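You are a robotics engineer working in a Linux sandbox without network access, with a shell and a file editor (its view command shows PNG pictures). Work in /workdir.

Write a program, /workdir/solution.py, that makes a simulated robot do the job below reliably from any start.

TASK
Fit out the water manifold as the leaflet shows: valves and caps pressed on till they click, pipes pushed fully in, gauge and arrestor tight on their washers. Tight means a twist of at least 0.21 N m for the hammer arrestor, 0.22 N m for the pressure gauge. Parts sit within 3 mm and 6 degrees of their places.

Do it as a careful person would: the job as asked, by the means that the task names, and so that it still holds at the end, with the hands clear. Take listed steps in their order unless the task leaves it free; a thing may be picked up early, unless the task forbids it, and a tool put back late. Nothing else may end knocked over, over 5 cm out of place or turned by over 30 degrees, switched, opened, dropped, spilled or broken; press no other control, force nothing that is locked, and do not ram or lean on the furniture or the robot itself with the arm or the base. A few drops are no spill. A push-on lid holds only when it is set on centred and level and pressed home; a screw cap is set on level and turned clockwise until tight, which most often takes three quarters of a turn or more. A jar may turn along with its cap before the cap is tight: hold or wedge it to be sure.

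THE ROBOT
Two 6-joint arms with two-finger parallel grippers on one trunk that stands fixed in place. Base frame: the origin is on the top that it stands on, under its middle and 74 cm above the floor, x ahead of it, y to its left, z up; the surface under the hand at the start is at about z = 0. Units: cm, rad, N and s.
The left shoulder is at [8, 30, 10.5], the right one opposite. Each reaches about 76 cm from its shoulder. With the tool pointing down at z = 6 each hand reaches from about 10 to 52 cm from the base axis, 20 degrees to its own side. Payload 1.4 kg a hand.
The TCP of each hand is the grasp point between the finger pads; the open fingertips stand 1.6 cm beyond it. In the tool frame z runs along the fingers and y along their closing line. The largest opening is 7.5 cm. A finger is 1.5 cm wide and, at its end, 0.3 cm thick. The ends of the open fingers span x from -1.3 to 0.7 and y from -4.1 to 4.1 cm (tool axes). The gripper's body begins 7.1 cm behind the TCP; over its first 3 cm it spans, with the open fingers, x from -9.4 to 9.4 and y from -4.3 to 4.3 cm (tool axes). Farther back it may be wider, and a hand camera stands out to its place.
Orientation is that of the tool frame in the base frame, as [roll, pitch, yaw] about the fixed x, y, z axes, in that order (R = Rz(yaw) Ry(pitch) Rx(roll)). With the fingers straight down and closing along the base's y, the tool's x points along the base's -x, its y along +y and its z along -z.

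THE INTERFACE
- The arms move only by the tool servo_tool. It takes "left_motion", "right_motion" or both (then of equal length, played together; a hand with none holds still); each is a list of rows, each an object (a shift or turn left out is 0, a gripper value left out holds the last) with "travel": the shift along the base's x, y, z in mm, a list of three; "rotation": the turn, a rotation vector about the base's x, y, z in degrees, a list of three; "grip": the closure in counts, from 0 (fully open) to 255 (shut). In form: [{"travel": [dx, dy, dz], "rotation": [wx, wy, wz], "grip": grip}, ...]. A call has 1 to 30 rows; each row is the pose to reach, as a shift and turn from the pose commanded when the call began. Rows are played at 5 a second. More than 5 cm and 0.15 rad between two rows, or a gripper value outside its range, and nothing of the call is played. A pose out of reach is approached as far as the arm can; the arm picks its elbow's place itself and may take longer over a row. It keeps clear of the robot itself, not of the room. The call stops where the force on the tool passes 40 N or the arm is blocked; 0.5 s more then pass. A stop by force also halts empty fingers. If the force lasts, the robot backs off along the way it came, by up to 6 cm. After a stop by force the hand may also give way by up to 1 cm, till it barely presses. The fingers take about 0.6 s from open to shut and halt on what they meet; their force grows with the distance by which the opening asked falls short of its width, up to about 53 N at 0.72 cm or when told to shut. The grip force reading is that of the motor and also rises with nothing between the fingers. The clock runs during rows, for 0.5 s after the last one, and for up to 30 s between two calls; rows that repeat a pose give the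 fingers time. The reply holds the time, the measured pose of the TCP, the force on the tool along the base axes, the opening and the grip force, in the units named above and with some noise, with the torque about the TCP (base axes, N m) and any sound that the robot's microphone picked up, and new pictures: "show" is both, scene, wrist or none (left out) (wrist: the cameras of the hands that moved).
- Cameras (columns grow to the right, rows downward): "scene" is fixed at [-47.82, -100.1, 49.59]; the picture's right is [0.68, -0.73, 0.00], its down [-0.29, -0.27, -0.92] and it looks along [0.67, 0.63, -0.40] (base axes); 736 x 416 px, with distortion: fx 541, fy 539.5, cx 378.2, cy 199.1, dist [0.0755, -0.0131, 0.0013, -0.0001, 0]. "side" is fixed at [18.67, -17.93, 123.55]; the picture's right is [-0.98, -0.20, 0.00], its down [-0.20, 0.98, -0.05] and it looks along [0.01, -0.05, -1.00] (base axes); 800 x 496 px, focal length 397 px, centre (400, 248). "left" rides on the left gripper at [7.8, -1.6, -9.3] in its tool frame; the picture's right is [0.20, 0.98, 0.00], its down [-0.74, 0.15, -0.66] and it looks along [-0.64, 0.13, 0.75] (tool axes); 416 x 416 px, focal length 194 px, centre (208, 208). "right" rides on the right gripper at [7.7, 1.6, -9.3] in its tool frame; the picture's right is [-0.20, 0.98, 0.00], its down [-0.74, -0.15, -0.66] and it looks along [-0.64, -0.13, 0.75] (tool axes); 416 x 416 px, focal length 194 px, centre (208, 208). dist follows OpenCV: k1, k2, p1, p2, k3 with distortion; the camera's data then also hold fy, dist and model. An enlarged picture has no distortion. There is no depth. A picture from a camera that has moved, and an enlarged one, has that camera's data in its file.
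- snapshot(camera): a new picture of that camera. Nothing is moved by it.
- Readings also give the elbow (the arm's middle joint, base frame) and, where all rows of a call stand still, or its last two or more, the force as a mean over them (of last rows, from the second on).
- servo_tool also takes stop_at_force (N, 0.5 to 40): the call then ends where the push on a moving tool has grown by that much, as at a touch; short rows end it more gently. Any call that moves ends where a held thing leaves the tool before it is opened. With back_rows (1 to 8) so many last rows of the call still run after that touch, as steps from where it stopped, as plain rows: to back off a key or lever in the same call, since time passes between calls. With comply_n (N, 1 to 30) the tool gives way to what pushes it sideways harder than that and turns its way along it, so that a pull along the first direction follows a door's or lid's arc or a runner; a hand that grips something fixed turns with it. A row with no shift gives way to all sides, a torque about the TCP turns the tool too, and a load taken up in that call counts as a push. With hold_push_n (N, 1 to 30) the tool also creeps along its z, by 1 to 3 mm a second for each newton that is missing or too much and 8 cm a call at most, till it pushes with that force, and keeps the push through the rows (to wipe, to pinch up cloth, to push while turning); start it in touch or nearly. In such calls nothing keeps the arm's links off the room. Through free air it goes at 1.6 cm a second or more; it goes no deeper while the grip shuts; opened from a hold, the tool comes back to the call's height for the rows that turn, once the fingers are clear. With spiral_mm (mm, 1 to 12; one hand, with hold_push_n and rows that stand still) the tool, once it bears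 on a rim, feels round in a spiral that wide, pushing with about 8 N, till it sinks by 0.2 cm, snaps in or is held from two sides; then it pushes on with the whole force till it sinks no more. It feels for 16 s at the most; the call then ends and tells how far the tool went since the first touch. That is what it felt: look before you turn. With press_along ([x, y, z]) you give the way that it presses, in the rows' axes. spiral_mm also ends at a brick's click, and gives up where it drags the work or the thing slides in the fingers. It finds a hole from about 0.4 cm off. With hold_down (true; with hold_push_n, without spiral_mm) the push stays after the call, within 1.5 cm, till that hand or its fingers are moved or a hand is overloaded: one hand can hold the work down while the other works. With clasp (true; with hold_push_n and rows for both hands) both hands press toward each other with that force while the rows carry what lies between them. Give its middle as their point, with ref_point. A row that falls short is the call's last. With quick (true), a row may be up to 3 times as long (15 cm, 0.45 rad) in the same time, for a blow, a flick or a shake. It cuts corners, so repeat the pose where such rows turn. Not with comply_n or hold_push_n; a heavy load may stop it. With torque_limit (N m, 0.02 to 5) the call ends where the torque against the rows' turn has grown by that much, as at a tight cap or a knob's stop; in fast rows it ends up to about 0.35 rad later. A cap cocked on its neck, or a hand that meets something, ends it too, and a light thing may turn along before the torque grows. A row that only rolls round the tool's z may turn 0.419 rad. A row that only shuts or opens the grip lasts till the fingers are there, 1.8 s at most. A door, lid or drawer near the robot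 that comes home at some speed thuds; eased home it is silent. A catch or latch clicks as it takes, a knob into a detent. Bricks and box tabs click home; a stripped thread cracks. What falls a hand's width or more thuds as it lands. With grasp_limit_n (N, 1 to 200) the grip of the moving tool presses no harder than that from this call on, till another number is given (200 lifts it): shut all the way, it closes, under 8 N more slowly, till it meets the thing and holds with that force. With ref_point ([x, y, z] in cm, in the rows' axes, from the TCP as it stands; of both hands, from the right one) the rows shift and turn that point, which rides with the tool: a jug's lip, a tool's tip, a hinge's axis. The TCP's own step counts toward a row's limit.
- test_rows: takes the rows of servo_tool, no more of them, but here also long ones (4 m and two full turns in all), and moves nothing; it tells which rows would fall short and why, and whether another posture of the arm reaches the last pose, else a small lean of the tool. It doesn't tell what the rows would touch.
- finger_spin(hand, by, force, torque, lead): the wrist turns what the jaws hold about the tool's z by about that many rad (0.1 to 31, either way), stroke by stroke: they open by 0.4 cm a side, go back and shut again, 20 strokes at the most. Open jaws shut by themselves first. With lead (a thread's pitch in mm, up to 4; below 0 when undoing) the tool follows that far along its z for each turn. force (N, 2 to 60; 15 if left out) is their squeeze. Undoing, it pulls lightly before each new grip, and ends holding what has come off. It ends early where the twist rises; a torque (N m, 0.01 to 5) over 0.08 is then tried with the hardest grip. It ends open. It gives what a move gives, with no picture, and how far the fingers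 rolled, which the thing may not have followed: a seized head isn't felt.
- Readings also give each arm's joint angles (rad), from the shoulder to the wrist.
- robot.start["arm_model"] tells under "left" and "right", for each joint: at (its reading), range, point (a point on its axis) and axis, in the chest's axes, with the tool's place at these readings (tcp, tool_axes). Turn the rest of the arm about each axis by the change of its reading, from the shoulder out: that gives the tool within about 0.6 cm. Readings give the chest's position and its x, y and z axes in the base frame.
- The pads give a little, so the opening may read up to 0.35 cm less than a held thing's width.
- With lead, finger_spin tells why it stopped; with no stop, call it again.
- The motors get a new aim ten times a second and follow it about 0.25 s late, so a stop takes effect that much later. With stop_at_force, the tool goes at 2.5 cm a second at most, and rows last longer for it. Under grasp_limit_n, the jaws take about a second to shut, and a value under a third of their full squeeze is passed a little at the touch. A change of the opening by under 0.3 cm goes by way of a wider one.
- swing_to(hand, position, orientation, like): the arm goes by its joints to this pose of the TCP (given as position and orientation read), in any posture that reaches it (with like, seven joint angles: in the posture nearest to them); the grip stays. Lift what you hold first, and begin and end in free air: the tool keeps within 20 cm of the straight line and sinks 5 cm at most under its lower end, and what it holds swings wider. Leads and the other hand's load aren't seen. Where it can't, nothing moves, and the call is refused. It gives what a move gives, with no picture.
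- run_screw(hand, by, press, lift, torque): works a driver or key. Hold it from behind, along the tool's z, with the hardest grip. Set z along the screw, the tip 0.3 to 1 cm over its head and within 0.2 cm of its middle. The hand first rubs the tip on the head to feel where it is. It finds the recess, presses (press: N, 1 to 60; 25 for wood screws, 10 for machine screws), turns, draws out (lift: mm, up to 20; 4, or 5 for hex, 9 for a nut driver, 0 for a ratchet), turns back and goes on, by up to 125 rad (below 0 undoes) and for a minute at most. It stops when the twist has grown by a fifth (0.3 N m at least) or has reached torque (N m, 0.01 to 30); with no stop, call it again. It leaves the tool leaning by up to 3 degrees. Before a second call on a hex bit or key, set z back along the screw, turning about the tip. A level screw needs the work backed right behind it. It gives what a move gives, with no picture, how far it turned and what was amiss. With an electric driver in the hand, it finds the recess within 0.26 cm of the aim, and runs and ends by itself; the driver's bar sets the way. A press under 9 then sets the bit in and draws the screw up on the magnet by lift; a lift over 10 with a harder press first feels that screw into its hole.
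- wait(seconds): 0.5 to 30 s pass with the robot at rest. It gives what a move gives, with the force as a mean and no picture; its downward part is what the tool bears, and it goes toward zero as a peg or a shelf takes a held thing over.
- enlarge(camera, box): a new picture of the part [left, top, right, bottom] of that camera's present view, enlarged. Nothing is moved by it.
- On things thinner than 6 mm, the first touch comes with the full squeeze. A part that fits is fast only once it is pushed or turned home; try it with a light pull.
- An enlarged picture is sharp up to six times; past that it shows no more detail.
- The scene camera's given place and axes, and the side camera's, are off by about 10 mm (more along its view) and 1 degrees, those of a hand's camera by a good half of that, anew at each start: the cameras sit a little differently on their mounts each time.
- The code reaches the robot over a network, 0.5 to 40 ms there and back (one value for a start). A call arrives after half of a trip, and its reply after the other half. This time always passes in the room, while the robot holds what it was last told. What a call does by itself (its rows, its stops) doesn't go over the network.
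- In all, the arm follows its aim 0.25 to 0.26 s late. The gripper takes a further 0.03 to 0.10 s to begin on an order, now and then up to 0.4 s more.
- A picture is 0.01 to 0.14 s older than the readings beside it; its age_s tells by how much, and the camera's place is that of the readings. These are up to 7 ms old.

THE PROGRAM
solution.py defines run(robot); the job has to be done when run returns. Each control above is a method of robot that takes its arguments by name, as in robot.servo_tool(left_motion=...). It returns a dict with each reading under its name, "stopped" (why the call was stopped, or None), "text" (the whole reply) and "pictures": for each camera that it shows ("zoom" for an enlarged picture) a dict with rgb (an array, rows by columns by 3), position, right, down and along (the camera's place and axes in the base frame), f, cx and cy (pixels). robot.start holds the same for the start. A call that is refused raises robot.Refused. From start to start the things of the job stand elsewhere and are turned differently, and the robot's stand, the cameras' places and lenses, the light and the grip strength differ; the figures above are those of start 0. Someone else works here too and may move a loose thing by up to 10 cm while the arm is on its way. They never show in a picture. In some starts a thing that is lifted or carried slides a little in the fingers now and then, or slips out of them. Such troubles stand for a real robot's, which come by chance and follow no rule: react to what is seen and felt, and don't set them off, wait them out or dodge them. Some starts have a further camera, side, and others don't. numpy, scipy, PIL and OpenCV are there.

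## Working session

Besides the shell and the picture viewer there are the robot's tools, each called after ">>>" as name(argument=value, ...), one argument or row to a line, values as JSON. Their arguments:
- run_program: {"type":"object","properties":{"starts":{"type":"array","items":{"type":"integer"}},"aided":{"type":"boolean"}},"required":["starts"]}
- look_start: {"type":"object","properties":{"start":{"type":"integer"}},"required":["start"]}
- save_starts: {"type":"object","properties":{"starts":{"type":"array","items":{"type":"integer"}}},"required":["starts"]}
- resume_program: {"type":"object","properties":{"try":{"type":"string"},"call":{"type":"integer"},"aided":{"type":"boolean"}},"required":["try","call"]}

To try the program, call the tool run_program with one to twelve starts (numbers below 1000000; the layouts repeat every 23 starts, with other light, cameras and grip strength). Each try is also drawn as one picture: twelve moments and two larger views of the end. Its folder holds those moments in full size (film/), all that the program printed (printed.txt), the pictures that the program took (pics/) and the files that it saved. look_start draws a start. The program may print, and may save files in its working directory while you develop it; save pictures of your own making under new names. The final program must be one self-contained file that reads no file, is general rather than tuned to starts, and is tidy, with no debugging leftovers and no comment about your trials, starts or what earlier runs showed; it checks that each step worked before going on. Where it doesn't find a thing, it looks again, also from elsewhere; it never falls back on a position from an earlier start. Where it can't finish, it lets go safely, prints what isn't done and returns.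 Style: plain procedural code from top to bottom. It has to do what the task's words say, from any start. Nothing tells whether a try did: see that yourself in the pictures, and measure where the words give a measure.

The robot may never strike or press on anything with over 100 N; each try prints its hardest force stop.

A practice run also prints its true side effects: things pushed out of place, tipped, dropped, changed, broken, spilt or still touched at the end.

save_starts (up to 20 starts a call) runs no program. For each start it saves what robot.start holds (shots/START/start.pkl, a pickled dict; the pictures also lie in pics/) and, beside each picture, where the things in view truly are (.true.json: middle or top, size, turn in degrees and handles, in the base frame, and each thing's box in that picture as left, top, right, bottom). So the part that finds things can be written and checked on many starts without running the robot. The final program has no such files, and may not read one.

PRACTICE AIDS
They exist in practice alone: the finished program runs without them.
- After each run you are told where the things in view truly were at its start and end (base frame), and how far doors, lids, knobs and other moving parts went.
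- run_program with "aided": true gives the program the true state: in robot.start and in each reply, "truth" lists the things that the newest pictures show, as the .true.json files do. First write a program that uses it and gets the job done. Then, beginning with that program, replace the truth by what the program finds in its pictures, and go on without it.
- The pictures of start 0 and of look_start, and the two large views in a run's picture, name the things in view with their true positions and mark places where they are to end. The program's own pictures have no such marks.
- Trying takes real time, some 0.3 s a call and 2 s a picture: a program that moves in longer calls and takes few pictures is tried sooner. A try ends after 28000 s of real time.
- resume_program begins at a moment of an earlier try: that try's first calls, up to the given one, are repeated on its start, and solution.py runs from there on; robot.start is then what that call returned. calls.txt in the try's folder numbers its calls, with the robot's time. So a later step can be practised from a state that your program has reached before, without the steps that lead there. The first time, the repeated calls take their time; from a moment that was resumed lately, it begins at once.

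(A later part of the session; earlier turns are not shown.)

```bash
cd /workdir; cat src/50_look.py src/60_plan.py 
```

```text
# ---------------------------------------------------------------- looking through a hand's camera

MANIFOLD = {"kind": "manifold", "pose": SAME}


def photograph(arm, point=None, span=0.0):
    """A view from the hand's camera; given a point, enlarged to show that span around it."""
    tool, lens = tool_now(arm), arm["lens"]
    eye = tool @ arm["camera"]
    if point is None:
        picture = arm["robot"].snapshot(camera=arm["name"])["pictures"][arm["name"]]
    else:
        local = apply(inv(eye), point)
        half = int(np.clip(span / 2 * lens["f"] / max(local[Z], 1), 36, lens["size"] / 2))
        left, top = np.clip(pixels(lens, local) - half, 0, lens["size"] - 2 * half).astype(int).tolist()
        box = [left, top, left + 2 * half, top + 2 * half]
        picture = arm["robot"].enlarge(camera=arm["name"], box=box)["pictures"]["zoom"]
    view = {"rgb": np.asarray(picture["rgb"]), "f": picture["f"], "eye": eye, "camera": arm["camera"],
            "centre": np.array([picture["cx"], picture["cy"]]) - 0.5,
            "joints": arm["joints"], "way": arm["way"], "width": arm["width"], "table": arm["table"]}
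    keep(view, arm, picture)  #D
    return view


def tool_in(view):
    return view["eye"] @ inv(view["camera"])


def hand_in(view):
    """The pieces of the hand that hide things from its own camera."""
    tool, half = tool_in(view), view["width"] / 2
    return [{"kind": "finger+", "pose": tool @ at(y=half)}, {"kind": "finger-", "pose": tool @ at(y=-half)},
            {"kind": "palm", "pose": tool}]


def find_fingers(arm):
    """Measure where the camera sits on the hand from the outlines of the fingers."""
    sights = []
    for width in (1.5, 4.0, 7.0):
        set_jaws(arm, width)
        view = dict(photograph(arm, tool_now(arm)[:3, 3], 16), eye=arm["camera"])
        one, other, _ = hand_in(view)
        sights += [(view, one["kind"], one["pose"], [other]), (view, other["kind"], other["pose"], [one])]
    fits = [fit(sights, at(x, y), [0.015] * 3 + [0.5] * 3, (16, 10, 6, 4), most=100)
            for x, y in itertools.product((-0.6, 0, 0.6), repeat=2)]
    rough = best_of(fits)[0]
    hand, score, _ = fit(sights, at(*rough[:3, 3]), [0.015] * 3 + [0.5] * 3, (8, 5, 3, 3))
    log("fingers", score, gap(SAME, hand))  #D
    arm["camera"] = inv(hand) @ arm["camera"]
    return score > 0.4


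def take_fix(arm, view, parts, free=True):
    """Correct the view's place by the manifold that it shows and, if the arm is free, its calibration too."""
    screens = hand_in(view) + parts
    points = outline(view, "manifold", SAME, screens, 400)[0]
    if len(points) < 120:
        return False
    pivot, sights = points.mean(0), [(view, "manifold", SAME, screens)]
    for part in parts:
        if part["fitted"] and part["kind"] == "valve" and norm(middle(part) - view["eye"][:3, 3]) < 22:
            sights.append((view, "valve", part["pose"], [MANIFOLD] + [each for each in screens if each is not part]))
    pose, score, information = fit(sights, SAME, np.repeat([0.008, 0.25], 3), (12, 8, 5, 3, 3), pivot, 700)
    log("  fix", view["id"], len(points), round(score, 2), gap(at(*pivot), pose @ at(*pivot)) * ([57.3] * 3 + [1] * 3))  #D
    mark("fit%04dm" % view["id"], (view["eye"], "manifold", pose))  #D
    if score < 0.28:
        return False
    view["eye"] = inv(pose) @ view["eye"]
    if free:
        scatter = inv(information + 1e-3 * np.eye(6)) + np.diag(np.repeat([0.002, 0.05], 3) ** 2)
        arm["fixes"].append((view["joints"], view["way"], tool_in(view), pivot, np.linalg.cholesky(inv(scatter)).T))
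        calibrate(arm)
    return True


# ---------------------------------------------------------------- keeping clear of things

def beads(one, other, radius):
    """A row of balls (x, y, z, radius) between two points."""
    count = int(norm(np.subtract(other, one)) / max(radius, 0.5)) + 2
    return np.linspace((*one, radius), (*other, radius), count)


def moved(pose, balls):
    return np.c_[apply(pose, balls[:, :3]), balls[:, 3]]


def finger_balls():
    rows = []
    for z in (1.45, 1.0, 0.5, 0, -0.6, -1.3, -2.1, -3, -4, -5, -6.2):
        radius = np.interp(-z, (-1.45, 1.37, 5.2, 6.2), (0.15, 0.4, 1.25, 1.5))
        back = np.interp(-z, (-1.45, 1.37, 6.2), (-1.0, -3.2, -9.4))
        rows.append(beads((back + radius, radius, z), (0.75 - radius, radius, z), radius))
    return np.vstack(rows)


FINGER_BALLS = finger_balls()
HAND_BALLS = np.vstack([beads((x, -3.2, -8.7), (x, 3.2, -8.7), 2.2) for x in (-7.8, -5.5, -3.2, -0.9)]
                       + [beads((-4.4, 0, -12), (-4.4, 0, -19), 3.8), beads((-2, 0, -14), (8, 0, -12), 1.8)])
LINK_BALLS = {1: beads((0, 0, 15), (0, 0, 26.4), 4.6), 2: beads((-6, 0, 2), (-6, 0, 24.5), 4.8),
              3: np.vstack([beads((0, 0, 0), (-4.5, 0, 4.8), 4.2), beads((0, 0, 7.4), (-4.8, 0, 7.4), 4.1)])}


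def hand_balls(arm, width):
    finger = FINGER_BALLS + (0, width / 2, 0, 0)
    return np.vstack([finger, finger * (1, -1, 1, 1), HAND_BALLS, (8.5, -1.6 * arm["side"], -10.4, 2.3)])


def arm_balls(arm, path, width, load=None):
    """The balls that the arm, its hand and its load fill along a joint path."""
    hand = hand_balls(arm, width)
    if load:
        points = apply(load["held"], SHAPES[load["kind"]]["edges"][:60, :3])
        hand = np.vstack([hand, np.c_[points, np.full(len(points), 0.05)]])
    path = np.atleast_2d(path)
    frames, stand = chain(path + arm["trim"][6:12]), footing(arm)
    return np.vstack([moved(tool, hand) for tool in tool_at(arm, path)]
                     + [moved(stand @ frame, balls) for link, balls in LINK_BALLS.items() for frame in frames[link]])


def clearance(balls, things, enough=2.0):
    """The least distance from the balls to the things, if that is under enough."""
    least = enough
    for thing in things:
        model = SHAPES[thing["kind"]]
        local = moved(inv(thing["pose"]), balls)
        outside = np.maximum(model["low"] - local[:, :3], local[:, :3] - model["high"]).max(1)
        local = local[outside - local[:, 3] < least]
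        for piece in model["pieces"] if len(local) else ():
            beyond = abs(apply(inv(piece["frame"]), local[:, :3])) - piece["half"]
            flat = beyond[:, :2] + piece["corner"]
            both = np.c_[norm(flat.clip(0), axis=1) + flat.max(1).clip(max=0) - piece["corner"], beyond[:, Z]]
            least = min(least, (norm(both.clip(0), axis=1) + both.max(1).clip(max=0) - local[:, 3]).min())
    return least


def headroom(balls):
    return (balls[:, Z] - balls[:, 3]).min()


def body(job, arm):
    """The robot's own pieces that an arm can meet while the other arm is parked."""
    base = np.mean([(footing(each) @ inv(each["foot"]))[:3, 3] for each in job["arms"]], axis=0)
    pieces = [("mast", at(*base - footing(arm)[:3, 3]) @ footing(arm))] + [("foot", footing(each)) for each in job["arms"]]
    for other in job["arms"]:
        if other is not arm:
            frames = footing(other) @ chain(parked(other))
            pieces += [("parked upper arm", frames[1]), ("parked forearm", frames[2]), ("parked hand", frames[-1])]
    return [{"kind": kind, "pose": pose} for kind, pose in pieces]


def around(job, arm, *but):
    """All that an arm can meet, except its own load and the things named."""
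    left_out = [id(thing) for thing in (*but, arm["load"])]
    return [thing for thing in job["fixtures"] + job["parts"] if id(thing) not in left_out] + body(job, arm)


def permitted(job, arm, path):
    """Whether the robot would take these postures, which it is asked where they come near its body."""
    room = min(clearance(arm_balls(arm, path, 7.5), body(job, arm), 4), elbow_room(arm, path) + 2)
    return room >= 4 or in_reach(arm, path)


def free_room(job, arm, path, floor=0.0):
    balls = arm_balls(arm, path, arm["width"], arm["load"])
    return min(clearance(balls, around(job, arm)), headroom(balls) - floor, elbow_room(arm, path) + 1.5)


def find_route(job, arm, goal):
    """A joint path to the goal that passes well over everything, or None."""
    start = arm["joints"]
    ends = [min(free_room(job, arm, end), 2.0) - 0.15 for end in (start, goal)]

    def clear(one, other, room, floor=0.0):
        count = int(2.5 * row_count([one, (one + other) / 2, other]).sum()) + 3
        return (leeway(other) > -0.05 and free_room(job, arm, np.linspace(one, other, count), floor) >= room
                and permitted(job, arm, np.linspace(one, other, min(count, 20))[1:]))

    def perches(end, room):
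        raised = [eased(arm, at(z=rise) @ tool_at(arm, end), 1.4) for rise in (3, 6, 10, 15, 23)]
        folded = [np.r_[end[0], -0.5, 1.6, 1.0, 0.0, end[5]], np.r_[end[0], 0.0, 1.2, 0.8, 0.0, end[5]]]
        return [end] + [perch for perch in raised + folded if leeway(perch) > 0 and clear(end, perch, room)]

    routes = [[one, other] for one, other in itertools.product(perches(start, ends[0]), perches(goal, ends[1]))]
    routes.sort(key=lambda route: row_count([start, *route, goal]).sum())
    far = norm(gap(tool_at(arm, start), tool_at(arm, goal))[3:5]) > 5
    for room, floor in ((1.85, 8.0 * far), (min(ends), 0.0)):
        for one, other in routes:
            if clear(one, other, room, floor):
                return [one, other, goal]
    return None


def travel(job, arm, goal):
    """Take an arm to a posture, once the other arm is parked. Tells whether it got there."""
    out = [other for other in job["arms"] if other is not arm and abs(other["joints"] - parked(other)).max() > 0.2]
    return all(go(job, other, parked(other)) for other in out) and go(job, arm, goal)


def viewpoints(job, arm, point, distance, slant=0.2, heading=None):
    """Free postures from which the camera sees a point past the fingers, the handiest first."""
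    bearing, lean, roll, far = (grid.ravel() for grid in np.meshgrid(
        np.arange(24) * np.pi / 12, np.arange(0.1, 1.2, 0.17), np.arange(16) * np.pi / 8, (1.0, 1.35)))
    eyes = at(*point) @ turn(Z, bearing) @ turn(Y, np.pi - lean) @ turn(Z, roll)
    eyes[:, :3, 3] -= eyes[:, :3, Z] * distance * far[:, None]
    joints = joints_for(arm, eyes @ turn(X, -0.45) @ inv(arm["camera"]))
    cost = 4 * abs(lean - slant) + 3 * far + 0.5 * norm(joints - arm["joints"], axis=1)
    if heading is not None:
        cost -= 2 * np.cos(bearing - heading)
    usable = np.flatnonzero(leeway(joints) > 0.04)
    return (joints[k] for k in usable[np.argsort(cost[usable])][:150] if free_room(job, arm, joints[k]) >= 2)


def face(job, arm, point, distance, slant=0.2, heading=None):
    """Bring the camera to bear on a point."""
    choices = itertools.islice(viewpoints(job, arm, point, distance, slant, heading), 5)
    return any(travel(job, arm, joints) for joints in choices)


def elbow_room(arm, path):
    """The least distance of the hand from its own upper arm along a joint path."""
    frames = chain(np.atleast_2d(path))
    balls = np.vstack([moved(pose, hand_balls(arm, 7.5)) for pose in inv(frames[1]) @ frames[-1]])
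    return clearance(balls, [{"kind": "upper arm", "pose": SAME}])


def tucked(arm, swing):
    """The drawn-in posture, swung toward the robot's middle; the camera sees the table close by."""
    return np.array([-arm["side"] * swing, -0.3, 1.87, 1.48, 0.0, 0.0])


def craned(arm, swing):
    """The raised posture, from which the camera sees the table farther out."""
    return np.array([-arm["side"] * swing, 0.05, 1.26, 1.48, 0.0, 0.0])


def parked(arm):
    return tucked(arm, -1.2)


def go(job, arm, goal):
    """Take an arm to a posture round all that is in the way. Tells whether it got there."""
    for _ in range(2):
        regain(arm)
        route = find_route(job, arm, goal) if leeway(goal) > -0.02 and permitted(job, arm, [goal]) else None
        log(" travel", arm["name"], goal, route and row_count([arm["joints"], *route]))  #D
        if route is None:
            break
        if follow(arm, route, 0.8 if arm["load"] else 1.0):
            return True
        if arm["load"] and not holding(arm):
            break
    log("ERROR travel")  #D
    regain(arm)
    return False
```

```bash
cd /workdir; cat src/65_grasp.py src/68_recognise.py
```

```text
# ---------------------------------------------------------------- choosing grasps

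FLIP = np.array([SAME, turn(Y, np.pi)])
ROUND = all_round(Z, 24)
# The turns that leave a part looking the same.
ALIKE = {"washer": (FLIP[:, None] @ at(z=-0.25) @ ROUND).reshape(-1, 4, 4) + (at(z=0.25) - SAME),
         "pipe": (FLIP[:, None] @ ROUND).reshape(-1, 4, 4), "arrestor": ROUND, "gauge": ROUND, "cap": ROUND,
         "valve": SAME[None], "handle": all_round(Z, 2)}
# Where a part can be pinched: a frame whose y is the closing line, the width there, how far beyond
# the TCP that frame lies, and what it costs to fit the part when held so.
PINCHES = {
    "washer": [(at(z=0.25), 3.2, 1.0, 0), (at(z=0.25), 3.2, 1.42, 3)],
    "arrestor": [(at(z=3.9), 2.77, 0.0, 0), (at(z=4.4), 2.77, 0.5, 1), (at(z=7), 2.77, 0.3, 4)],
    "gauge": [(at(z=3.27), 5.16, 0.2, 0), (at(z=3.27), 5.16, 0.7, 1)],
    "cap": [(at(z=1.7), 2.52, 0.3, 0), (at(z=1.5), 2.52, 0.6, 1), (at(z=2.3), 2.52, 0.9, 8)],
    "valve": [(at(z=z) @ turn(Z, yaw * QUARTER), 2.8, depth, cost)
              for z, yaws, depth, cost in ((3.6, (1, 3), 0.2, 0), (4.4, (1, 3), 0.4, 2), (1.4, (0, 2), 0.4, 9))
              for yaw in yaws] + [(at(z=6.65) @ yaw, 0.8, 0.95, np.inf) for yaw in all_round(Z, 8)]
             + [(OUTLET @ at(z=2.75) @ roll, 2.4, 0.6, np.inf) for roll in ROUND],
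    "pipe": [(at(z=z), 1.6, 0.95, cost) for z, cost in ((2.2, 0), (1, 1), (0, 2), (3.5, 3))],
    "handle": [(at(z=1.05), 1.6, 0.8, 0), (at(z=1.05) @ turn(Z, QUARTER), 4.0, 0.8, 3),
               (at(1.2, 0, 1.05), 1.6, 0.9, np.inf)],
}
# The turns in which a part can be set down on the table on its way.
RESTS = {"washer": [SAME], "arrestor": [SAME], "gauge": [SAME], "cap": [SAME, turn(Y, QUARTER)],
         "valve": [SAME, turn(Y, QUARTER), turn(Y, -QUARTER)], "pipe": [turn(Y, QUARTER)],
         "handle": [SAME, turn(X, QUARTER)]}
HAND_CORNERS = np.array([(0.5, 0, 1.55, 1), (-0.5, 0, 1.55, 1), (-10, 0, -6, 1), (10.5, 0, -9, 1)]).T
SPARE = 1.8


def resting(kind, pose, level=0.0):
    """The pose raised or lowered till the part's lowest point is at that level."""
    return at(z=level - apply(pose, SHAPES[kind]["points"])[:, Z].min()) @ pose


def grasps(arm, kind):
    """The ways to hold a part, each with the tool's pose on it."""
    if kind in arm["grasps"]:
        return arm["grasps"][kind]
    found = arm["grasps"][kind] = []
    for (frame, width, depth, cost), lean in itertools.product(PINCHES[kind], np.radians(np.arange(-180, 180, 10))):
        pose = frame @ turn(Y, np.pi + lean) @ at(z=-depth)
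        if clearance(moved(pose, hand_balls(arm, width + 0.4)), [{"kind": kind, "pose": SAME}]) > 0.1:
            slant = abs(lean) - 1.3 if kind == "pipe" else lean
            found.append({"arm": arm, "pose": pose, "width": width, "depth": depth,
                          "cost": cost + 10 * slant ** 2 if abs(slant) < 0.9 else np.inf})
    return found


def free_spots(job, part):
    """Bare places on the table that are handy for the one arm, for the other and for both.

    The strip in line with the manifold is left out: the racks there look just like the table.
    """
    across = np.r_[np.arange(-23, -14, 2.0), np.arange(2, 17, 2.0)]
    spots = np.array(list(itertools.product(across, np.arange(-45, 46, 3.0), [1.0], [0.0])))
    things = around(job, job["arms"][0], part)
    room = np.array([clearance(spot[None], things, 9.0) for spot in spots])
    distances = np.array([norm(spots[:, :2] - arm["stand"][:2, 3], axis=1) for arm in job["arms"]])
    reach, cramped, chosen = abs(distances - 32), (room < 4.5) | (distances.min(0) < 20), []
    for awkward in (*reach, reach.max(0), reach.max(0)):
        taken = [norm(spots - spot, axis=1) < 8 for spot in chosen]
        best = np.argmax(room - (awkward / 7) ** 2 - 99 * np.any([cramped, *taken], axis=0))
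        chosen.append(spots[best])
    return [at(*spot[:2]) for spot in chosen]


def way_out(tool):
    """The steepest way up that keeps both open fingers off what lies between them."""
    return unit(UP - tool[:3, Y] * tool[Z, Y])


def crowding(job, part, place, grasp, joints, slack=0.0):
    """What it costs that the open hand, coming down to this grasp, is close to things or cannot see past them."""
    arm, things = grasp["arm"], around(job, grasp["arm"], part)
    balls = arm_balls(arm, joints, grasp["width"] + SPARE)
    if headroom(balls) < -0.12 - 2 * slack or elbow_room(arm, joints) < -slack:
        return np.inf
    out = way_out(place @ grasp["pose"])
    balls = np.vstack([balls, moved(at(*2 * out), balls), moved(at(*5 * out), balls)])
    rooms = np.array([clearance(balls, [thing], 1.0) for thing in things])
    above = eased(arm, at(*4.5 * out) @ tool_at(arm, joints[-1]))
    if rooms.min() < -0.1 - slack or leeway(above) < -0.02 or not permitted(job, arm, [above, *joints[::-1]]):
        return np.inf
    eye, points = (place @ grasp["pose"] @ arm["camera"])[:3, 3], apply(place, SHAPES[part["kind"]]["edges"][:40, :3])
    unseen = sum(hidden_by(thing, eye, points, 0.3).mean() for thing in things)
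    skimming = headroom(balls[balls[:, 3] > 2]) < 1.8
    return 8 * ((1 - rooms) ** 2).sum() + 100 * (0.1 - rooms).clip(0).sum() + 12 * unseen ** 2 + 5 * skimming


def reachable(job, kind, places, fitting, ways):
    """The pairs of a place and a grasp that one arm can take: their numbers, the cost, the posture there and one on the way."""
    arm, poses = ways[0]["arm"], np.array([grasp["pose"] for grasp in ways])
    widths = np.array([grasp["width"] for grasp in ways])
    upward = np.einsum("pi,gij->pgj", places[:, Z], poses)
    slope = abs(upward[..., Y])
    steepest = np.where(fitting, 0.8, 0.1 if kind == "pipe" else 0.98)[:, None]
    lowest = (upward @ HAND_CORNERS).min(2) - (slope - 0.1).clip(0) * (widths + SPARE) / 2
    place, way = np.nonzero((slope < steepest) & (upward[..., Z] < -0.2) & (lowest > -0.1))
    tools, fitting = places[place] @ poses[way], fitting[place]
    before = tools.copy()
    before[:, :3, 3] += np.where(fitting[:, None], (FITS[kind][1] + 0.7) * places[place, :3, Z], 2.5 * UP)
    joints, backed = joints_for(arm, tools), joints_for(arm, before)
    slack = np.minimum(leeway(joints), leeway(backed) + 0.03)
    cost = 30 * (0.25 - slack).clip(0) ** 2 + 4 * (1 + tools[:, Z, Z]) + 10 * slope[place, way]
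    cost += 4 * (widths[way] < 1) + 0.1 * abs(joints[:, 5])
    if kind in THREADED:
        cost += fitting * 40 / (0.1 + np.bincount(way, fitting & (slack > 0.04))[way])
    for tool in job["setbacks"]:
        cost += 6 * np.exp(-((tools - tool) ** 2 @ [3, 3, 3, 0.05]).sum(1))
    return np.c_[place, way, cost, joints, backed][slack > 0.04]


def least_of(values, groups, count):
    least = np.full(count, np.inf)
    np.minimum.at(least, groups, values)
    return least


def plan(job, part, goal, stopovers=(), later=None):
    """The first move on the cheapest way to take a part to its goal, perhaps by way of the stopovers; or None.

    A stage is a pose of the part, and a hold is one grasp of it at one stage. Given the job as it will
    stand later, the part has to wait for that at a stopover.
    """
    kind = part["kind"]
    stages = np.array([part["pose"], goal, *stopovers])
    places = (stages[:, None] @ ALIKE[kind]).reshape(-1, 4, 4)
    stage_of = np.repeat(np.arange(len(stages)), len(ALIKE[kind]))
    right_way = (stage_of != 1) | (places[:, :3, Z] @ goal[:3, Z] > 0)
    places, stage_of, ways, holds = places[right_way], stage_of[right_way], [], []
    for arm in job["arms"]:
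        holds.append(reachable(job, kind, places, stage_of == 1, grasps(arm, kind)))
        holds[-1][:, 1] += len(ways)
        ways += grasps(arm, kind)
    holds = np.vstack(holds)
    place, way, cost = holds[:, 0].astype(int), holds[:, 1].astype(int), holds[:, 2]
    stage, fitting_cost, checked = stage_of[place], np.array([grasp["cost"] for grasp in ways])[way], set()
    for _ in range(1000):
        puts = [np.where(stage == 1, cost + fitting_cost, np.inf)]
        takes = [cost + least_of(puts[0], way, len(ways))[way]]
        for _ in range(3 if len(stopovers) else 0):
            puts.append(np.where(stage > 1, cost + 6 + least_of(takes[-1], stage, len(stages))[stage], np.inf))
            takes.append(cost + least_of(puts[-1], way, len(ways))[way])
        totals = [np.min(take[stage == 0], initial=np.inf) for take in takes]
        if later:
            totals[0] = np.inf
        if min(totals) == np.inf:
            break
        steps, here = [], 0
        for level in range(np.argmin(totals), -1, -1):
            steps.append(np.argmin(np.where(stage == here, takes[level], np.inf)))
            steps.append(np.argmin(np.where(way == way[steps[-1]], puts[level], np.inf)))
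            here = stage[steps[-1]]
        if checked.issuperset(steps):
            log("plan", kind, len(holds), len(checked), np.array(totals), ways[way[steps[0]]]["arm"]["name"], ways[way[steps[0]]]["width"], cost[steps], holds[steps[:2], 3:9].ravel())  #D
            return dict(ways[way[steps[0]]], part=part, start=places[place[steps[0]]], end=places[place[steps[1]]],
                        final=len(steps) == 2, total=min(totals))
        for k in set(steps) - checked:
            postures = holds[k, 3:].reshape(2, 6)[:1 + (stage[k] == 1)]
            cost[k] += crowding(later if later and stage[k] else job, part, places[place[k]], ways[way[k]], postures)
            checked.add(k)
    return None


def total(move):
    return move["total"] if move else np.inf


def stopovers_for(job, part):
    """The poses in which a part can be set down on its way."""
    kind, things = part["kind"], around(job, job["arms"][0], part)
    places = [resting(kind, spot @ yaw @ rest) for spot in free_spots(job, part) for rest in RESTS[kind]
              for yaw in all_round(Z, 1 if len(ALIKE[kind]) > 2 and rest[Z, Z] > 0.9 else 8)]
    balls = np.c_[SHAPES[kind]["edges"][:60, :3], np.ones(60)]
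    return [place for place in places if clearance(moved(place, balls), things) > 0]


def next_move(job, parts, goal):
    """Which of these parts to take, and how: straight to the goal or, if that is awkward, to a better place first."""
    moves = [None]
    for part in parts:
        part["pose"] = resting(part["kind"], part["pose"], max(heights(part).min(), 0))
        moves.append(plan(job, part, goal))
    if min(map(total, moves)) > 16:
        moves += [plan(job, part, goal, stopovers_for(job, part)) for part in parts]
    return min(moves, key=total)


# ---------------------------------------------------------------- recognising the parts

KINDS = {"white": ["gauge"], "copper": ["arrestor"], "green": ["washer"], "red": ["pipe", "handle"],
         "blue": ["pipe", "handle"], "brass": ["valve"], "black": ["cap", "gauge"]}
# The turns in which a part comes to rest on a level top.
LIES = {"washer": [SAME], "arrestor": [SAME, *ROUND @ turn(Y, QUARTER)],
        "gauge": [*FLIP, *ROUND @ turn(Y, 1.15), *ROUND @ turn(Y, QUARTER)], "cap": [SAME, *ROUND[:12] @ turn(Y, QUARTER)],
        "valve": [*ROUND, *ROUND @ turn(Y, QUARTER), *ROUND @ turn(Y, -QUARTER)],
        "pipe": ROUND[:12] @ turn(Y, QUARTER), "handle": ROUND[:12]}
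ANYHOW = np.array([nudge(SAME, np.r_[spin, 0, 0, 0]) for spin in Rotation.random(400, 0).as_rotvec()])
ON_A_TOP = np.array([0.002, 0.002, 0.3, 1.0, 1.0, 0.4])
TUMBLED = np.array([0.3, 0.3, 0.3, 1.5, 1.5, 2.0])
CLOSELY = (16, 10, 6, 4, 3, 3)


def middle(part):
    return apply(part["pose"], SHAPES[part["kind"]]["middle"])


def span(part):
    return 2 * SHAPES[part["kind"]]["size"] + 5


def heights(part):
    return apply(part["pose"], SHAPES[part["kind"]]["points"])[:, Z]


def standing_in(job, view, *but):
    """The parts that may show in a view."""
    return [part for part in job["parts"] if all(part is not other for other in but)
            and abs(pixels(view, apply(inv(view["eye"]), middle(part))) - len(view["rgb"]) / 2).max() < 400]


def forget(job, part):
    job["parts"] = [other for other in job["parts"] if other is not part]


def unspun(kind, pose, like):
    """Of the poses in which a part looks the same, the one most like the given pose."""
    pose = nearest(pose @ ALIKE[kind], like)
    relative = inv(pose) @ like
    spin = np.arctan2(relative[1, 0] - relative[0, 1], relative[0, 0] + relative[1, 1])
    return pose @ turn(Z, spin * (len(ALIKE[kind]) > 2))


def paints_about(job, arm, view, part):
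    """The paints in a view with the other things left out, except those behind the part's expected place."""
    things, points = around(job, arm, part), apply(part["pose"], SHAPES[part["kind"]]["edges"][:40, :3])
    before = [thing for thing in things if hidden_by(thing, view["eye"][:3, 3], points, 0).mean() > 0.2]
    return np.where(silhouette(view, [part]) == UNSEEN, paints(view, things), paints(view, before))


def merit(painted, drawn):
    """What each pixel is worth as a sign of the paint that is drawn there."""
    return np.select([(painted == UNSEEN) | (drawn == UNSEEN) | (drawn == CODE["wood"]), painted == drawn,
                      painted == CODE["wood"]], [0.0, 1.0, -1.0], -0.3).astype(np.float32)


def colour_match(view, painted, part):
    """How well a part's colours agree with the picture (-1 to 1), the share of it in sight, and its pixels."""
    drawn = silhouette(view, [part])
    worth = merit(painted, drawn)
    spots = pixels(view, apply(inv(view["eye"]) @ part["pose"], SHAPES[part["kind"]]["edges"][:60, :3]))
    framed = ((spots > 0) & (spots < len(drawn))).all(1).mean()
    seen = np.count_nonzero(worth)
    return worth.sum() / (seen + 1), framed * seen / (np.count_nonzero(merit(drawn, drawn)) + 1), worth.sum()


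def place_by_colour(view, painted, part):
    """Shift a part on its level to where its colours best match the picture. Gives how well they do."""
    small = dict(view, rgb=painted[2::4, 2::4], f=view["f"] / 4, centre=(view["centre"] - 2) / 4)
    drawn = silhouette(small, [part])
    left, top, wide, high = cv2.boundingRect(np.uint8(drawn != UNSEEN))
    if not wide:
        return 0.0
    local = apply(inv(view["eye"]), middle(part))
    reach = int(min(4 * small["f"] / max(local[Z], 1), 40))
    window = np.pad(small["rgb"], reach, constant_values=UNSEEN)[top:top + high + 2 * reach, left:left + wide + 2 * reach]
    drawn = drawn[top:top + high, left:left + wide]
    totals = sum(cv2.matchTemplate(merit(window, code), np.float32(drawn == code), cv2.TM_CCORR)
                 for code in set(drawn.flat) - {UNSEEN})
    _, best, _, shift = cv2.minMaxLoc(totals)
    target = on_level(small, pixels(small, local) + shift - reach, middle(part)[Z])
    part["pose"] = at(*target - middle(part)) @ part["pose"]
    return best


def recognise(job, arm, view, point, paint, tumbled=False):
    """The part that a patch of paint near a point belongs to, or None."""
    painted = paints(view, around(job, arm))
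    screens = hand_in(view) + [MANIFOLD] + standing_in(job, view)
    on_plate = (abs(point[:2]) < SHAPES["manifold"]["high"][:2]).all()
    levels = [1.5] if on_plate else {"green": [0, 1.5], "red": [0, 1], "blue": [0, 1]}.get(paint, [0])[:2 - bool(tumbled)]
    guesses = [{"kind": kind, "colour": paint if paint in ("red", "blue") else "", "fitted": False,
                "spread": TUMBLED if tumbled else ON_A_TOP,
                "pose": resting(kind, at(*point) @ lie @ at(*-SHAPES[kind]["middle"]), level)}
               for kind in KINDS[paint] for level in levels for lie in (ANYHOW if tumbled else LIES[kind])]
    totals = np.array([place_by_colour(view, painted, guess) for guess in guesses])
    found = []
    for part in (guesses[k] for k in np.argsort(-totals)[:12 if tumbled else 8] if totals[k] > 0.7 * totals.max() > 20):
        pose, score, _ = fit([(view, part["kind"], SAME, screens)], part["pose"], part["spread"], CLOSELY,
                             middle(part), 250)
        part["pose"] = unspun(part["kind"], pose, part["pose"])
        agreement, share, total = colour_match(view, painted, part)
        if score > max(0.33, 0.75 - 0.6 * share) and agreement > 0.35 and share > 0.4:
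            found.append((score + total / (16 * totals.max()), part))
        log("    guess", view["id"], paint, part["kind"], score, agreement, share, total / 16, part["pose"][:3, 3], part["pose"][:3, Z], part["pose"][:2, X]) if not found or found[-1][1] is part and found[-1][0] == max(f[0] for f in found) else 0  #D
    return max(found, key=lambda pair: pair[0])[1] if found else None


def look_round(job, arm, target=None, tumbled=None):
    """Bring the list of parts up to date with what the camera sees from where it is."""
    view = photograph(arm)
    take_fix(arm, view, standing_in(job, view))
    for part in job["parts"]:
        if not part["fitted"] and part is not target and norm(middle(part) - view["eye"][:3, 3]) < 45:
            agreement, share, _ = colour_match(view, paints_about(job, arm, view, part), part)
            if share > 0.7 and agreement < -0.1:
                log(" gone", part["kind"], part["pose"][:3, 3], view["id"], agreement)  #D
                forget(job, part)
    for paint in (paint for paint, kinds in KINDS.items() if tumbled in kinds or not tumbled):
        tried = []
        while points := [point for point in patches(view, paints(view, around(job, arm)), paint)
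                         if norm(point - view["eye"][:3, 3]) < (35 if target or tumbled else 75)
                         and all(norm(point - other) > 2 for other in tried)][:6 - len(tried)]:
            tried.append(points[0])
            close = photograph(arm, points[0], 17)
            part = recognise(job, arm, close, points[0], paint, tumbled)
            mark("rec%04d" % close["id"], (dict(job, arms=[dict(a, reply=0, fixes=[]) for a in job["arms"]]), arm["name"], points[0], paint))  #D
            if part:
                log(" found", part["colour"], part["kind"], part["pose"][:3, 3], close["id"])  #D
                mark("fit%04d" % close["id"], (close["eye"], part["kind"], part["pose"]))  #D
                job["parts"].append(part)
            else:
                job["hints"].append((paint, points[0]))
```

```bash
cd /workdir; cat src/75_survey.py src/78_handle.py
```

```text
# ---------------------------------------------------------------- finding the manifold and the leaflet

ALONG = np.arange(-25, 25.1)
MANIFOLD_PROBES = np.array(probe_grid("white", [-3.5], ALONG[abs(abs(ALONG) - 12.8) > 4.6], 1.53)
                           + probe_grid("copper", [0], ALONG[abs(abs(ALONG) - 11) < 9], 3.6)
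                           + probe_grid("red", [-4, -3], range(9, 18), 1.53)
                           + probe_grid("blue", [-4, -3], range(-17, -8), 1.53))


def find_manifold(arm, view):
    """Seek the manifold by its labels in one view, and calibrate the arm by it. Tells whether it showed."""
    painted, eye = paints(view, []), view["eye"][:3, 3]
    guesses, fits = [SAME], [(None, 0.35, None)]
    for end, paint in ((1, "red"), (-1, "blue")):
        for label in patches(view, painted, paint):
            poses = np.vstack([at(*eye + far * (label - eye)) @ all_round(Z, 120) @ at(3.5, -end * along, -1.5)
                               for far in np.arange(0.85, 1.16, 0.05) for along in (9.8, 12.8, 15.8)])
            alike = likeness(view, poses, MANIFOLD_PROBES)
            guesses += [poses[k] for k in np.argsort(-alike)[:2] if alike[k] > 8]
    for guess in guesses:
        points = outline(view, "manifold", guess, hand_in(view), 600)[0]
        if len(points) > 450:
            found = fit([(view, "manifold", SAME, hand_in(view))], guess, np.repeat([0.08, 2], 3),
                        (20, 16, 12, 8, 8, 5, 3), points.mean(0), 300)
            if likeness(view, found[0][None], MANIFOLD_PROBES)[0] > 0:
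                fits.append(found)
    pose = best_of(fits)[0]
    if pose is None:
        return False
    view["eye"] = inv(pose) @ view["eye"]
    if not arm["fixes"]:
        stand = inv(pose) @ arm["stand"]
        arm["stand"] = at(*stand[:2, 3]) @ turn(Z, np.arctan2(stand[Y, X], stand[X, X]))
    return take_fix(arm, view, [])


def find_leaflet(views):
    """The leaflet on its stand behind the manifold, or None."""
    across = np.linspace(-20.3, 20.3, 9)
    probes = np.array([(*apply(LEAFLET_SLANT, (0, y, z)), CODE["white"]) for y in across for z in (0.8, 4, 10, 18)]
                      + probe_grid("wood", [-1], across, 0) + probe_grid("wood", [0, 2, 4], [-22.5, 22.5], 0))
    spots = np.array([at(x, y) for x in np.arange(8, 45, 1.5) for y in range(-50, 51, 2)])
    poses = (spots[:, None] @ turn(Z, np.radians(np.arange(-40, 41, 5)))).reshape(-1, 4, 4)
    rough = poses[np.argmax(sum(likeness(view, poses, probes) for view in views))]
    pose, score, _ = fit([(view, "leaflet", SAME, hand_in(view)) for view in views], rough,
                         [0.001, 0.001, 0.1, 2, 2, 0.01], (12, 8, 6, 6), most=100)
    log("leaflet", score, pose[:2, 3], np.degrees(np.arctan2(pose[1, 0], pose[0, 0])))  #D
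    return {"kind": "leaflet", "pose": pose} if score > 0.3 else None


def get_bearings(job):
    """Calibrate both arms on the manifold and find what stands in their way. Tells whether that worked."""
    views = []
    for arm in job["arms"]:
        follow(arm, [craned(arm, 0), tucked(arm, 0)])
        if not any(follow(arm, [tucked(arm, swing)]) and find_fingers(arm) for swing in (0, -0.6, 0.6, -1.2)):
            return False
    for arm in job["arms"]:
        own = []
        for posture in [craned(arm, swing) for swing in (-0.4, 0.2, 0.8, 1.4)] + [tucked(arm, 1.4 - 0.7 * k) for k in range(4)]:
            follow(arm, [posture])
            own.append(photograph(arm))
        follow(arm, [parked(arm)])
        arm["table"] = np.median([tones(view)[:150] for view in own[1:-1]], axis=(0, 1, 2))
        for seeking in (True, False):
            for view in own:
                view.update(table=arm["table"], eye=tool_at(arm, view["joints"], view["way"]) @ arm["camera"])
                if seeking:
                    find_manifold(arm, view)
        views += own if arm["fixes"] else []
    job["arms"].sort(key=lambda arm: -len(arm["fixes"]))
    first, second = job["arms"]
    leaflet = views and find_leaflet(views)
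    if not leaflet:
        return False
    second.update(stand=footing(first) @ inv(first["foot"]) @ second["foot"],
                  trim=np.zeros(len(TRIM_SPREAD)), fixes=[])
    # The arms keep in front of the leaflet's top edge, or within the room that they have already passed through.
    passed = np.vstack([arm_balls(arm, np.linspace(parked(arm), tucked(arm, 1.4), 9), 7.5) for arm in job["arms"]])
    limit = max(leaflet["pose"][X, 3] + 15, (passed[:, X] + passed[:, 3]).max() + 2.2)
    job["fixtures"] += [leaflet, {"kind": "backdrop", "pose": at(limit)}]
    log("limit", limit)  #D
    for arm in (second, first):
        for y, heading, distance in ((14, 0, 34), (-14, 0, 34), (-12, 1.5, 26), (-15, -1.5, 26), (12, -1.5, 26), (15, 1.5, 26)):
            y = np.clip(y, arm["stand"][Y, 3] - 50, arm["stand"][Y, 3] + 50)
            if face(job, arm, (0, y, 4), distance, 0.5, heading):
                find_manifold(arm, photograph(arm))
    return all(len(arm["fixes"]) > 1 for arm in job["arms"])


def loose(job, kind, colour):
    return [part for part in job["parts"] if (part["kind"], part["colour"], part["fitted"]) == (kind, colour, False)]


def all_known(job, wanted):
    return all(len(loose(job, *name)) >= wanted.count(name) for name in wanted)


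def sweep(job, wanted, offset=0.0):
    """Look over the table with one arm after the other till all the wanted parts are known."""
    for arm in job["arms"]:
        swings = np.array([1.5, 0.75, 0, -0.75, -1.5]) + offset
        for posture in [craned(arm, swing) for swing in swings] + [tucked(arm, swing) for swing in swings[::-1]]:
            if all_known(job, wanted):
                return
            if free_room(job, arm, posture) > 1 and travel(job, arm, posture):
                look_round(job, arm)


# ---------------------------------------------------------------- picking up and setting down

IN_HAND = np.array([0.03, 0.15, 0.06, 0.35, 0.06, 0.35])


def check_place(job, arm, part):
    """Look closely at a part and correct its pose. Tells whether it is there."""
    view = photograph(arm, middle(part), span(part))
    painted = paints_about(job, arm, view, part)
    sights = [(view, part["kind"], SAME, hand_in(view) + [MANIFOLD] + standing_in(job, view, part))]
    shifted = dict(part)
    place_by_colour(view, painted, shifted)
    pose, score, _ = best_of(fit(sights, guess["pose"], part["spread"], CLOSELY, middle(guess))
                             for guess in (part, shifted))
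    pose = unspun(part["kind"], pose, part["pose"])
    agreement = colour_match(view, painted, dict(part, pose=pose))[0]
    log(" check_place", part["kind"], view["id"], score, agreement, gap(part["pose"], pose) * ([57.3] * 3 + [1] * 3), pose[:3, 3])  #D
    mark("fit%04d" % view["id"], (view["eye"], part["kind"], pose))  #D
    if score < 0.22 or agreement < 0:
        return False
    part["pose"] = pose
    return True


def holding(arm):
    return arm["load"] is not None and arm["width"] > 0.25


def check_hold(job, arm):
    """Measure how the part sits between the fingers, where it may have slid. Tells whether it is there."""
    if not holding(arm):
        log("LOST")  #D
        return False
    part, tool = arm["load"], tool_now(arm)
    part["pose"] = tool @ part["held"]
    view = photograph(arm, middle(part), span(part))
    others = [dict(thing, pose=inv(tool) @ thing["pose"]) for thing in [MANIFOLD] + standing_in(job, view, part)]
    view["eye"] = arm["camera"]
    sights, pivot = [(view, part["kind"], SAME, hand_in(view) + others)], np.zeros(3)
    held, score, _ = best_of(fit(sights, part["gripped"], IN_HAND / 3.5, CLOSELY[skip:], pivot) for skip in (0, 2))
    fits = [fit(sights, part["held"], IN_HAND, CLOSELY, pivot)]
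    if max(score, fits[0][1]) < 0.42:
        fits += [fit(sights, at(x, 0, z) @ turn(Y, swing) @ part["held"], IN_HAND, CLOSELY, pivot, 250)
                 for x, z, swing in itertools.product((-0.5, 0, 0.5), (-0.4, 0.6), (-0.3, 0, 0.3))]
    if arm["width"] < 1:
        fits += [fit(sights, part["held"] @ turn(Z, spin), IN_HAND.clip(0.1), CLOSELY, pivot, 250)
                 for spin in np.linspace(-0.8, 0.8, 7)]
    slid, better, _ = best_of(fits)
    first = score  #D
    if better > 1.25 * score:
        held, score = slid, better
        part["gripped"] = unspun(part["kind"], slid, part["held"])
    held = unspun(part["kind"], held, part["held"])
    log(" check_hold", part["kind"], view["id"], first, better, "SLID" if score == better else "", gap(part["held"], held) * ([57.3] * 3 + [1] * 3), held[:3, 3], arm["width"])  #D
    mark("fit%04d" % view["id"], (view["eye"], part["kind"], held))  #D
    mark("hold%04d" % view["id"], (dict(part), others))  #D
    if score < 0.2:
        return False
    part["held"], part["pose"] = held, tool @ held
    return True


def drawn_off(part, tool, spare):
    """The tool drawn back from a part till its TCP is about that far clear of it."""
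    return at(*way_out(tool) * max(heights(part).max() + spare - tool[Z, 3], 1)) @ tool


def close_in(job, arm, part, grasp, short):
    """Lower the open fingers round a part, to that much short of a grasp, till the picture shows it between them."""
    lead, allowed = np.zeros(3), np.array([0.25, 0.3, 0.2 if np.ptp(heights(part)) < 2 or arm["width"] < 3 else 0.35])
    short = short * way_out(part["pose"] @ grasp)
    for attempt in range(4):
        tool = at(*lead + short) @ part["pose"] @ grasp
        if attempt:
            slide(arm, drawn_off(part, tool_now(arm), 2.5))
        path = line(arm, drawn_off(part, tool, 1.8), tool)
        if not (len(path) and follow(arm, path, 0.3, False) and check_place(job, arm, part)):
            return False
        miss = gap(part["pose"] @ grasp, tool_now(arm))[3:] - short
        log(" close_in", miss @ tool_now(arm)[:3, :3], arm["force"])  #D
        if (abs(miss @ tool_now(arm)[:3, :3]) < allowed * (1 + attempt / 3)).all():
            return True
        lead = (lead - 0.7 * miss).clip(-0.5, 0.5) * (norm(miss) < 1)
    return False


def let_go(arm):
    """Take the strain off the arm, open the fingers and lift them clear of the part."""
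    part = arm["load"]
    part["pose"], arm["load"] = tool_now(arm) @ part["held"], None
    relax(arm)
    set_jaws(arm, arm["width"] + SPARE)
    slide(arm, drawn_off(part, tool_now(arm), 3.2))


def set_down(job, arm, place):
    """Stand the held part on the table. Tells whether it came down on it; if not, the hand keeps it."""
    part = arm["load"]
    if not (travel(job, arm, eased(arm, at(z=3) @ place @ inv(part["held"]))) and check_hold(job, arm)):
        return False
    tool = place @ inv(part["held"])
    slide(arm, at(z=0.3) @ tool, 0.25, False)
    press(arm, at(z=-0.15) @ tool, tool[:3, 3], -1.5 * UP)
    log("DOWN", place[:3, 3], gap(tool, tool_now(arm)))  #D
    if tool_now(arm)[Z, 3] > tool[Z, 3] + 0.6:
        slide(arm, at(z=3) @ tool)
        return False
    let_go(arm)
    part.update(pose=place, spread=ON_A_TOP)
    return True


def put_aside(job, arm):
    """Get rid of a part that cannot be fitted as it is held, as gently as the room allows."""
    part = arm["load"]
    kind = part["kind"]
    log("ASIDE")  #D
    if holding(arm):
        lies = sorted(LIES[kind], key=lambda lie: -((lie @ ALIKE[kind])[:, Z, :3] @ part["pose"][Z, :3]).max())
        lie = max(lies[0] @ ALIKE[kind], key=lambda pose: pose[Z, :3] @ part["pose"][Z, :3])
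        places = np.array([resting(kind, spot @ yaw @ lie) for spot in free_spots(job, part) for yaw in ROUND])
        joints = joints_for(arm, at(z=1) @ places @ inv(part["held"]))
        handy = (k for k in np.argsort(-leeway(joints)) if leeway(joints[k]) > 0 and free_room(job, arm, joints[k]) > 0.7)
        if any(set_down(job, arm, places[k]) for k in itertools.islice(handy, 2)):
            return
    if holding(arm):
        spot = min(free_spots(job, part), key=lambda spot: abs(norm(gap(arm["stand"], spot)[3:]) - 30))
        tools = spot @ at(z=10) @ ROUND @ turn(Y, np.pi)
        joints = joints_for(arm, tools)
        travel(job, arm, joints[np.argmax(leeway(joints))])
        part["pose"] = tool_now(arm) @ part["held"]
        slide(arm, at(z=0.3 - min(heights(part).min(), tool_now(arm)[Z, 3] - 1.6)) @ tool_now(arm), 0.25, False)
    let_go(arm)


def take_hold(job, part, move):
    """Shut the fingers on a part where it lies. Tells whether they have it."""
    arm, grasp = move["arm"], move["pose"]
    part["pose"], tool = move["start"], move["start"] @ grasp
    if not travel(job, arm, eased(arm, drawn_off(part, tool, 3.2))):
        return False
    set_jaws(arm, 7.5)
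    look_round(job, arm, part)
    if not check_place(job, arm, part):
        forget(job, part)
        look_round(job, arm)
        return False
    joints = joints_for(arm, part["pose"] @ grasp)
    if (norm(gap(tool, part["pose"] @ grasp) * [4, 4, 4, 1, 1, 1]) > 1.5 or leeway(joints) < -0.03
            or crowding(job, part, part["pose"], move, [joints], 0.4) == np.inf):
        return False
    set_jaws(arm, move["width"] + SPARE)
    flanked = part["kind"] == "pipe" or move["width"] < 1
    shallow = flanked or move["depth"] > 1.2
    if not close_in(job, arm, part, grasp, 0.45 * shallow):
        slide(arm, drawn_off(part, tool_now(arm), 3.2))
        return False
    if flanked:
        # Narrowed fingers come down on top of a rack's ribs or a valve's nut, and so cannot pinch them.
        set_jaws(arm, move["width"] + 0.3)
    if shallow:
        press(arm, at(z=-0.2) @ part["pose"] @ grasp, tool_now(arm)[:3, 3], -1.5 * UP)
        log(" touch", gap(part["pose"] @ grasp, tool_now(arm))[3:], arm["force"])  #D
    held = inv(tool_now(arm)) @ part["pose"]
    set_jaws(arm, 0)
    part["held"] = part["gripped"] = at(y=-(held @ grasp)[Y, 3]) @ held
    arm["load"] = part
    log(" shut", arm["width"])  #D
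    if abs(arm["width"] + 0.1 - move["width"]) > 0.4:
        let_go(arm)
    return holding(arm)


def lift(job, arm):
    """Raise the part that was just gripped. Tells whether it came along; if not, it is left where it lay."""
    tool = tool_now(arm)
    if slide(arm, at(z=3.5) @ tool) and check_hold(job, arm):
        return True
    if holding(arm):
        slide(arm, tool, 0.3, False)
    let_go(arm)
    return False
```

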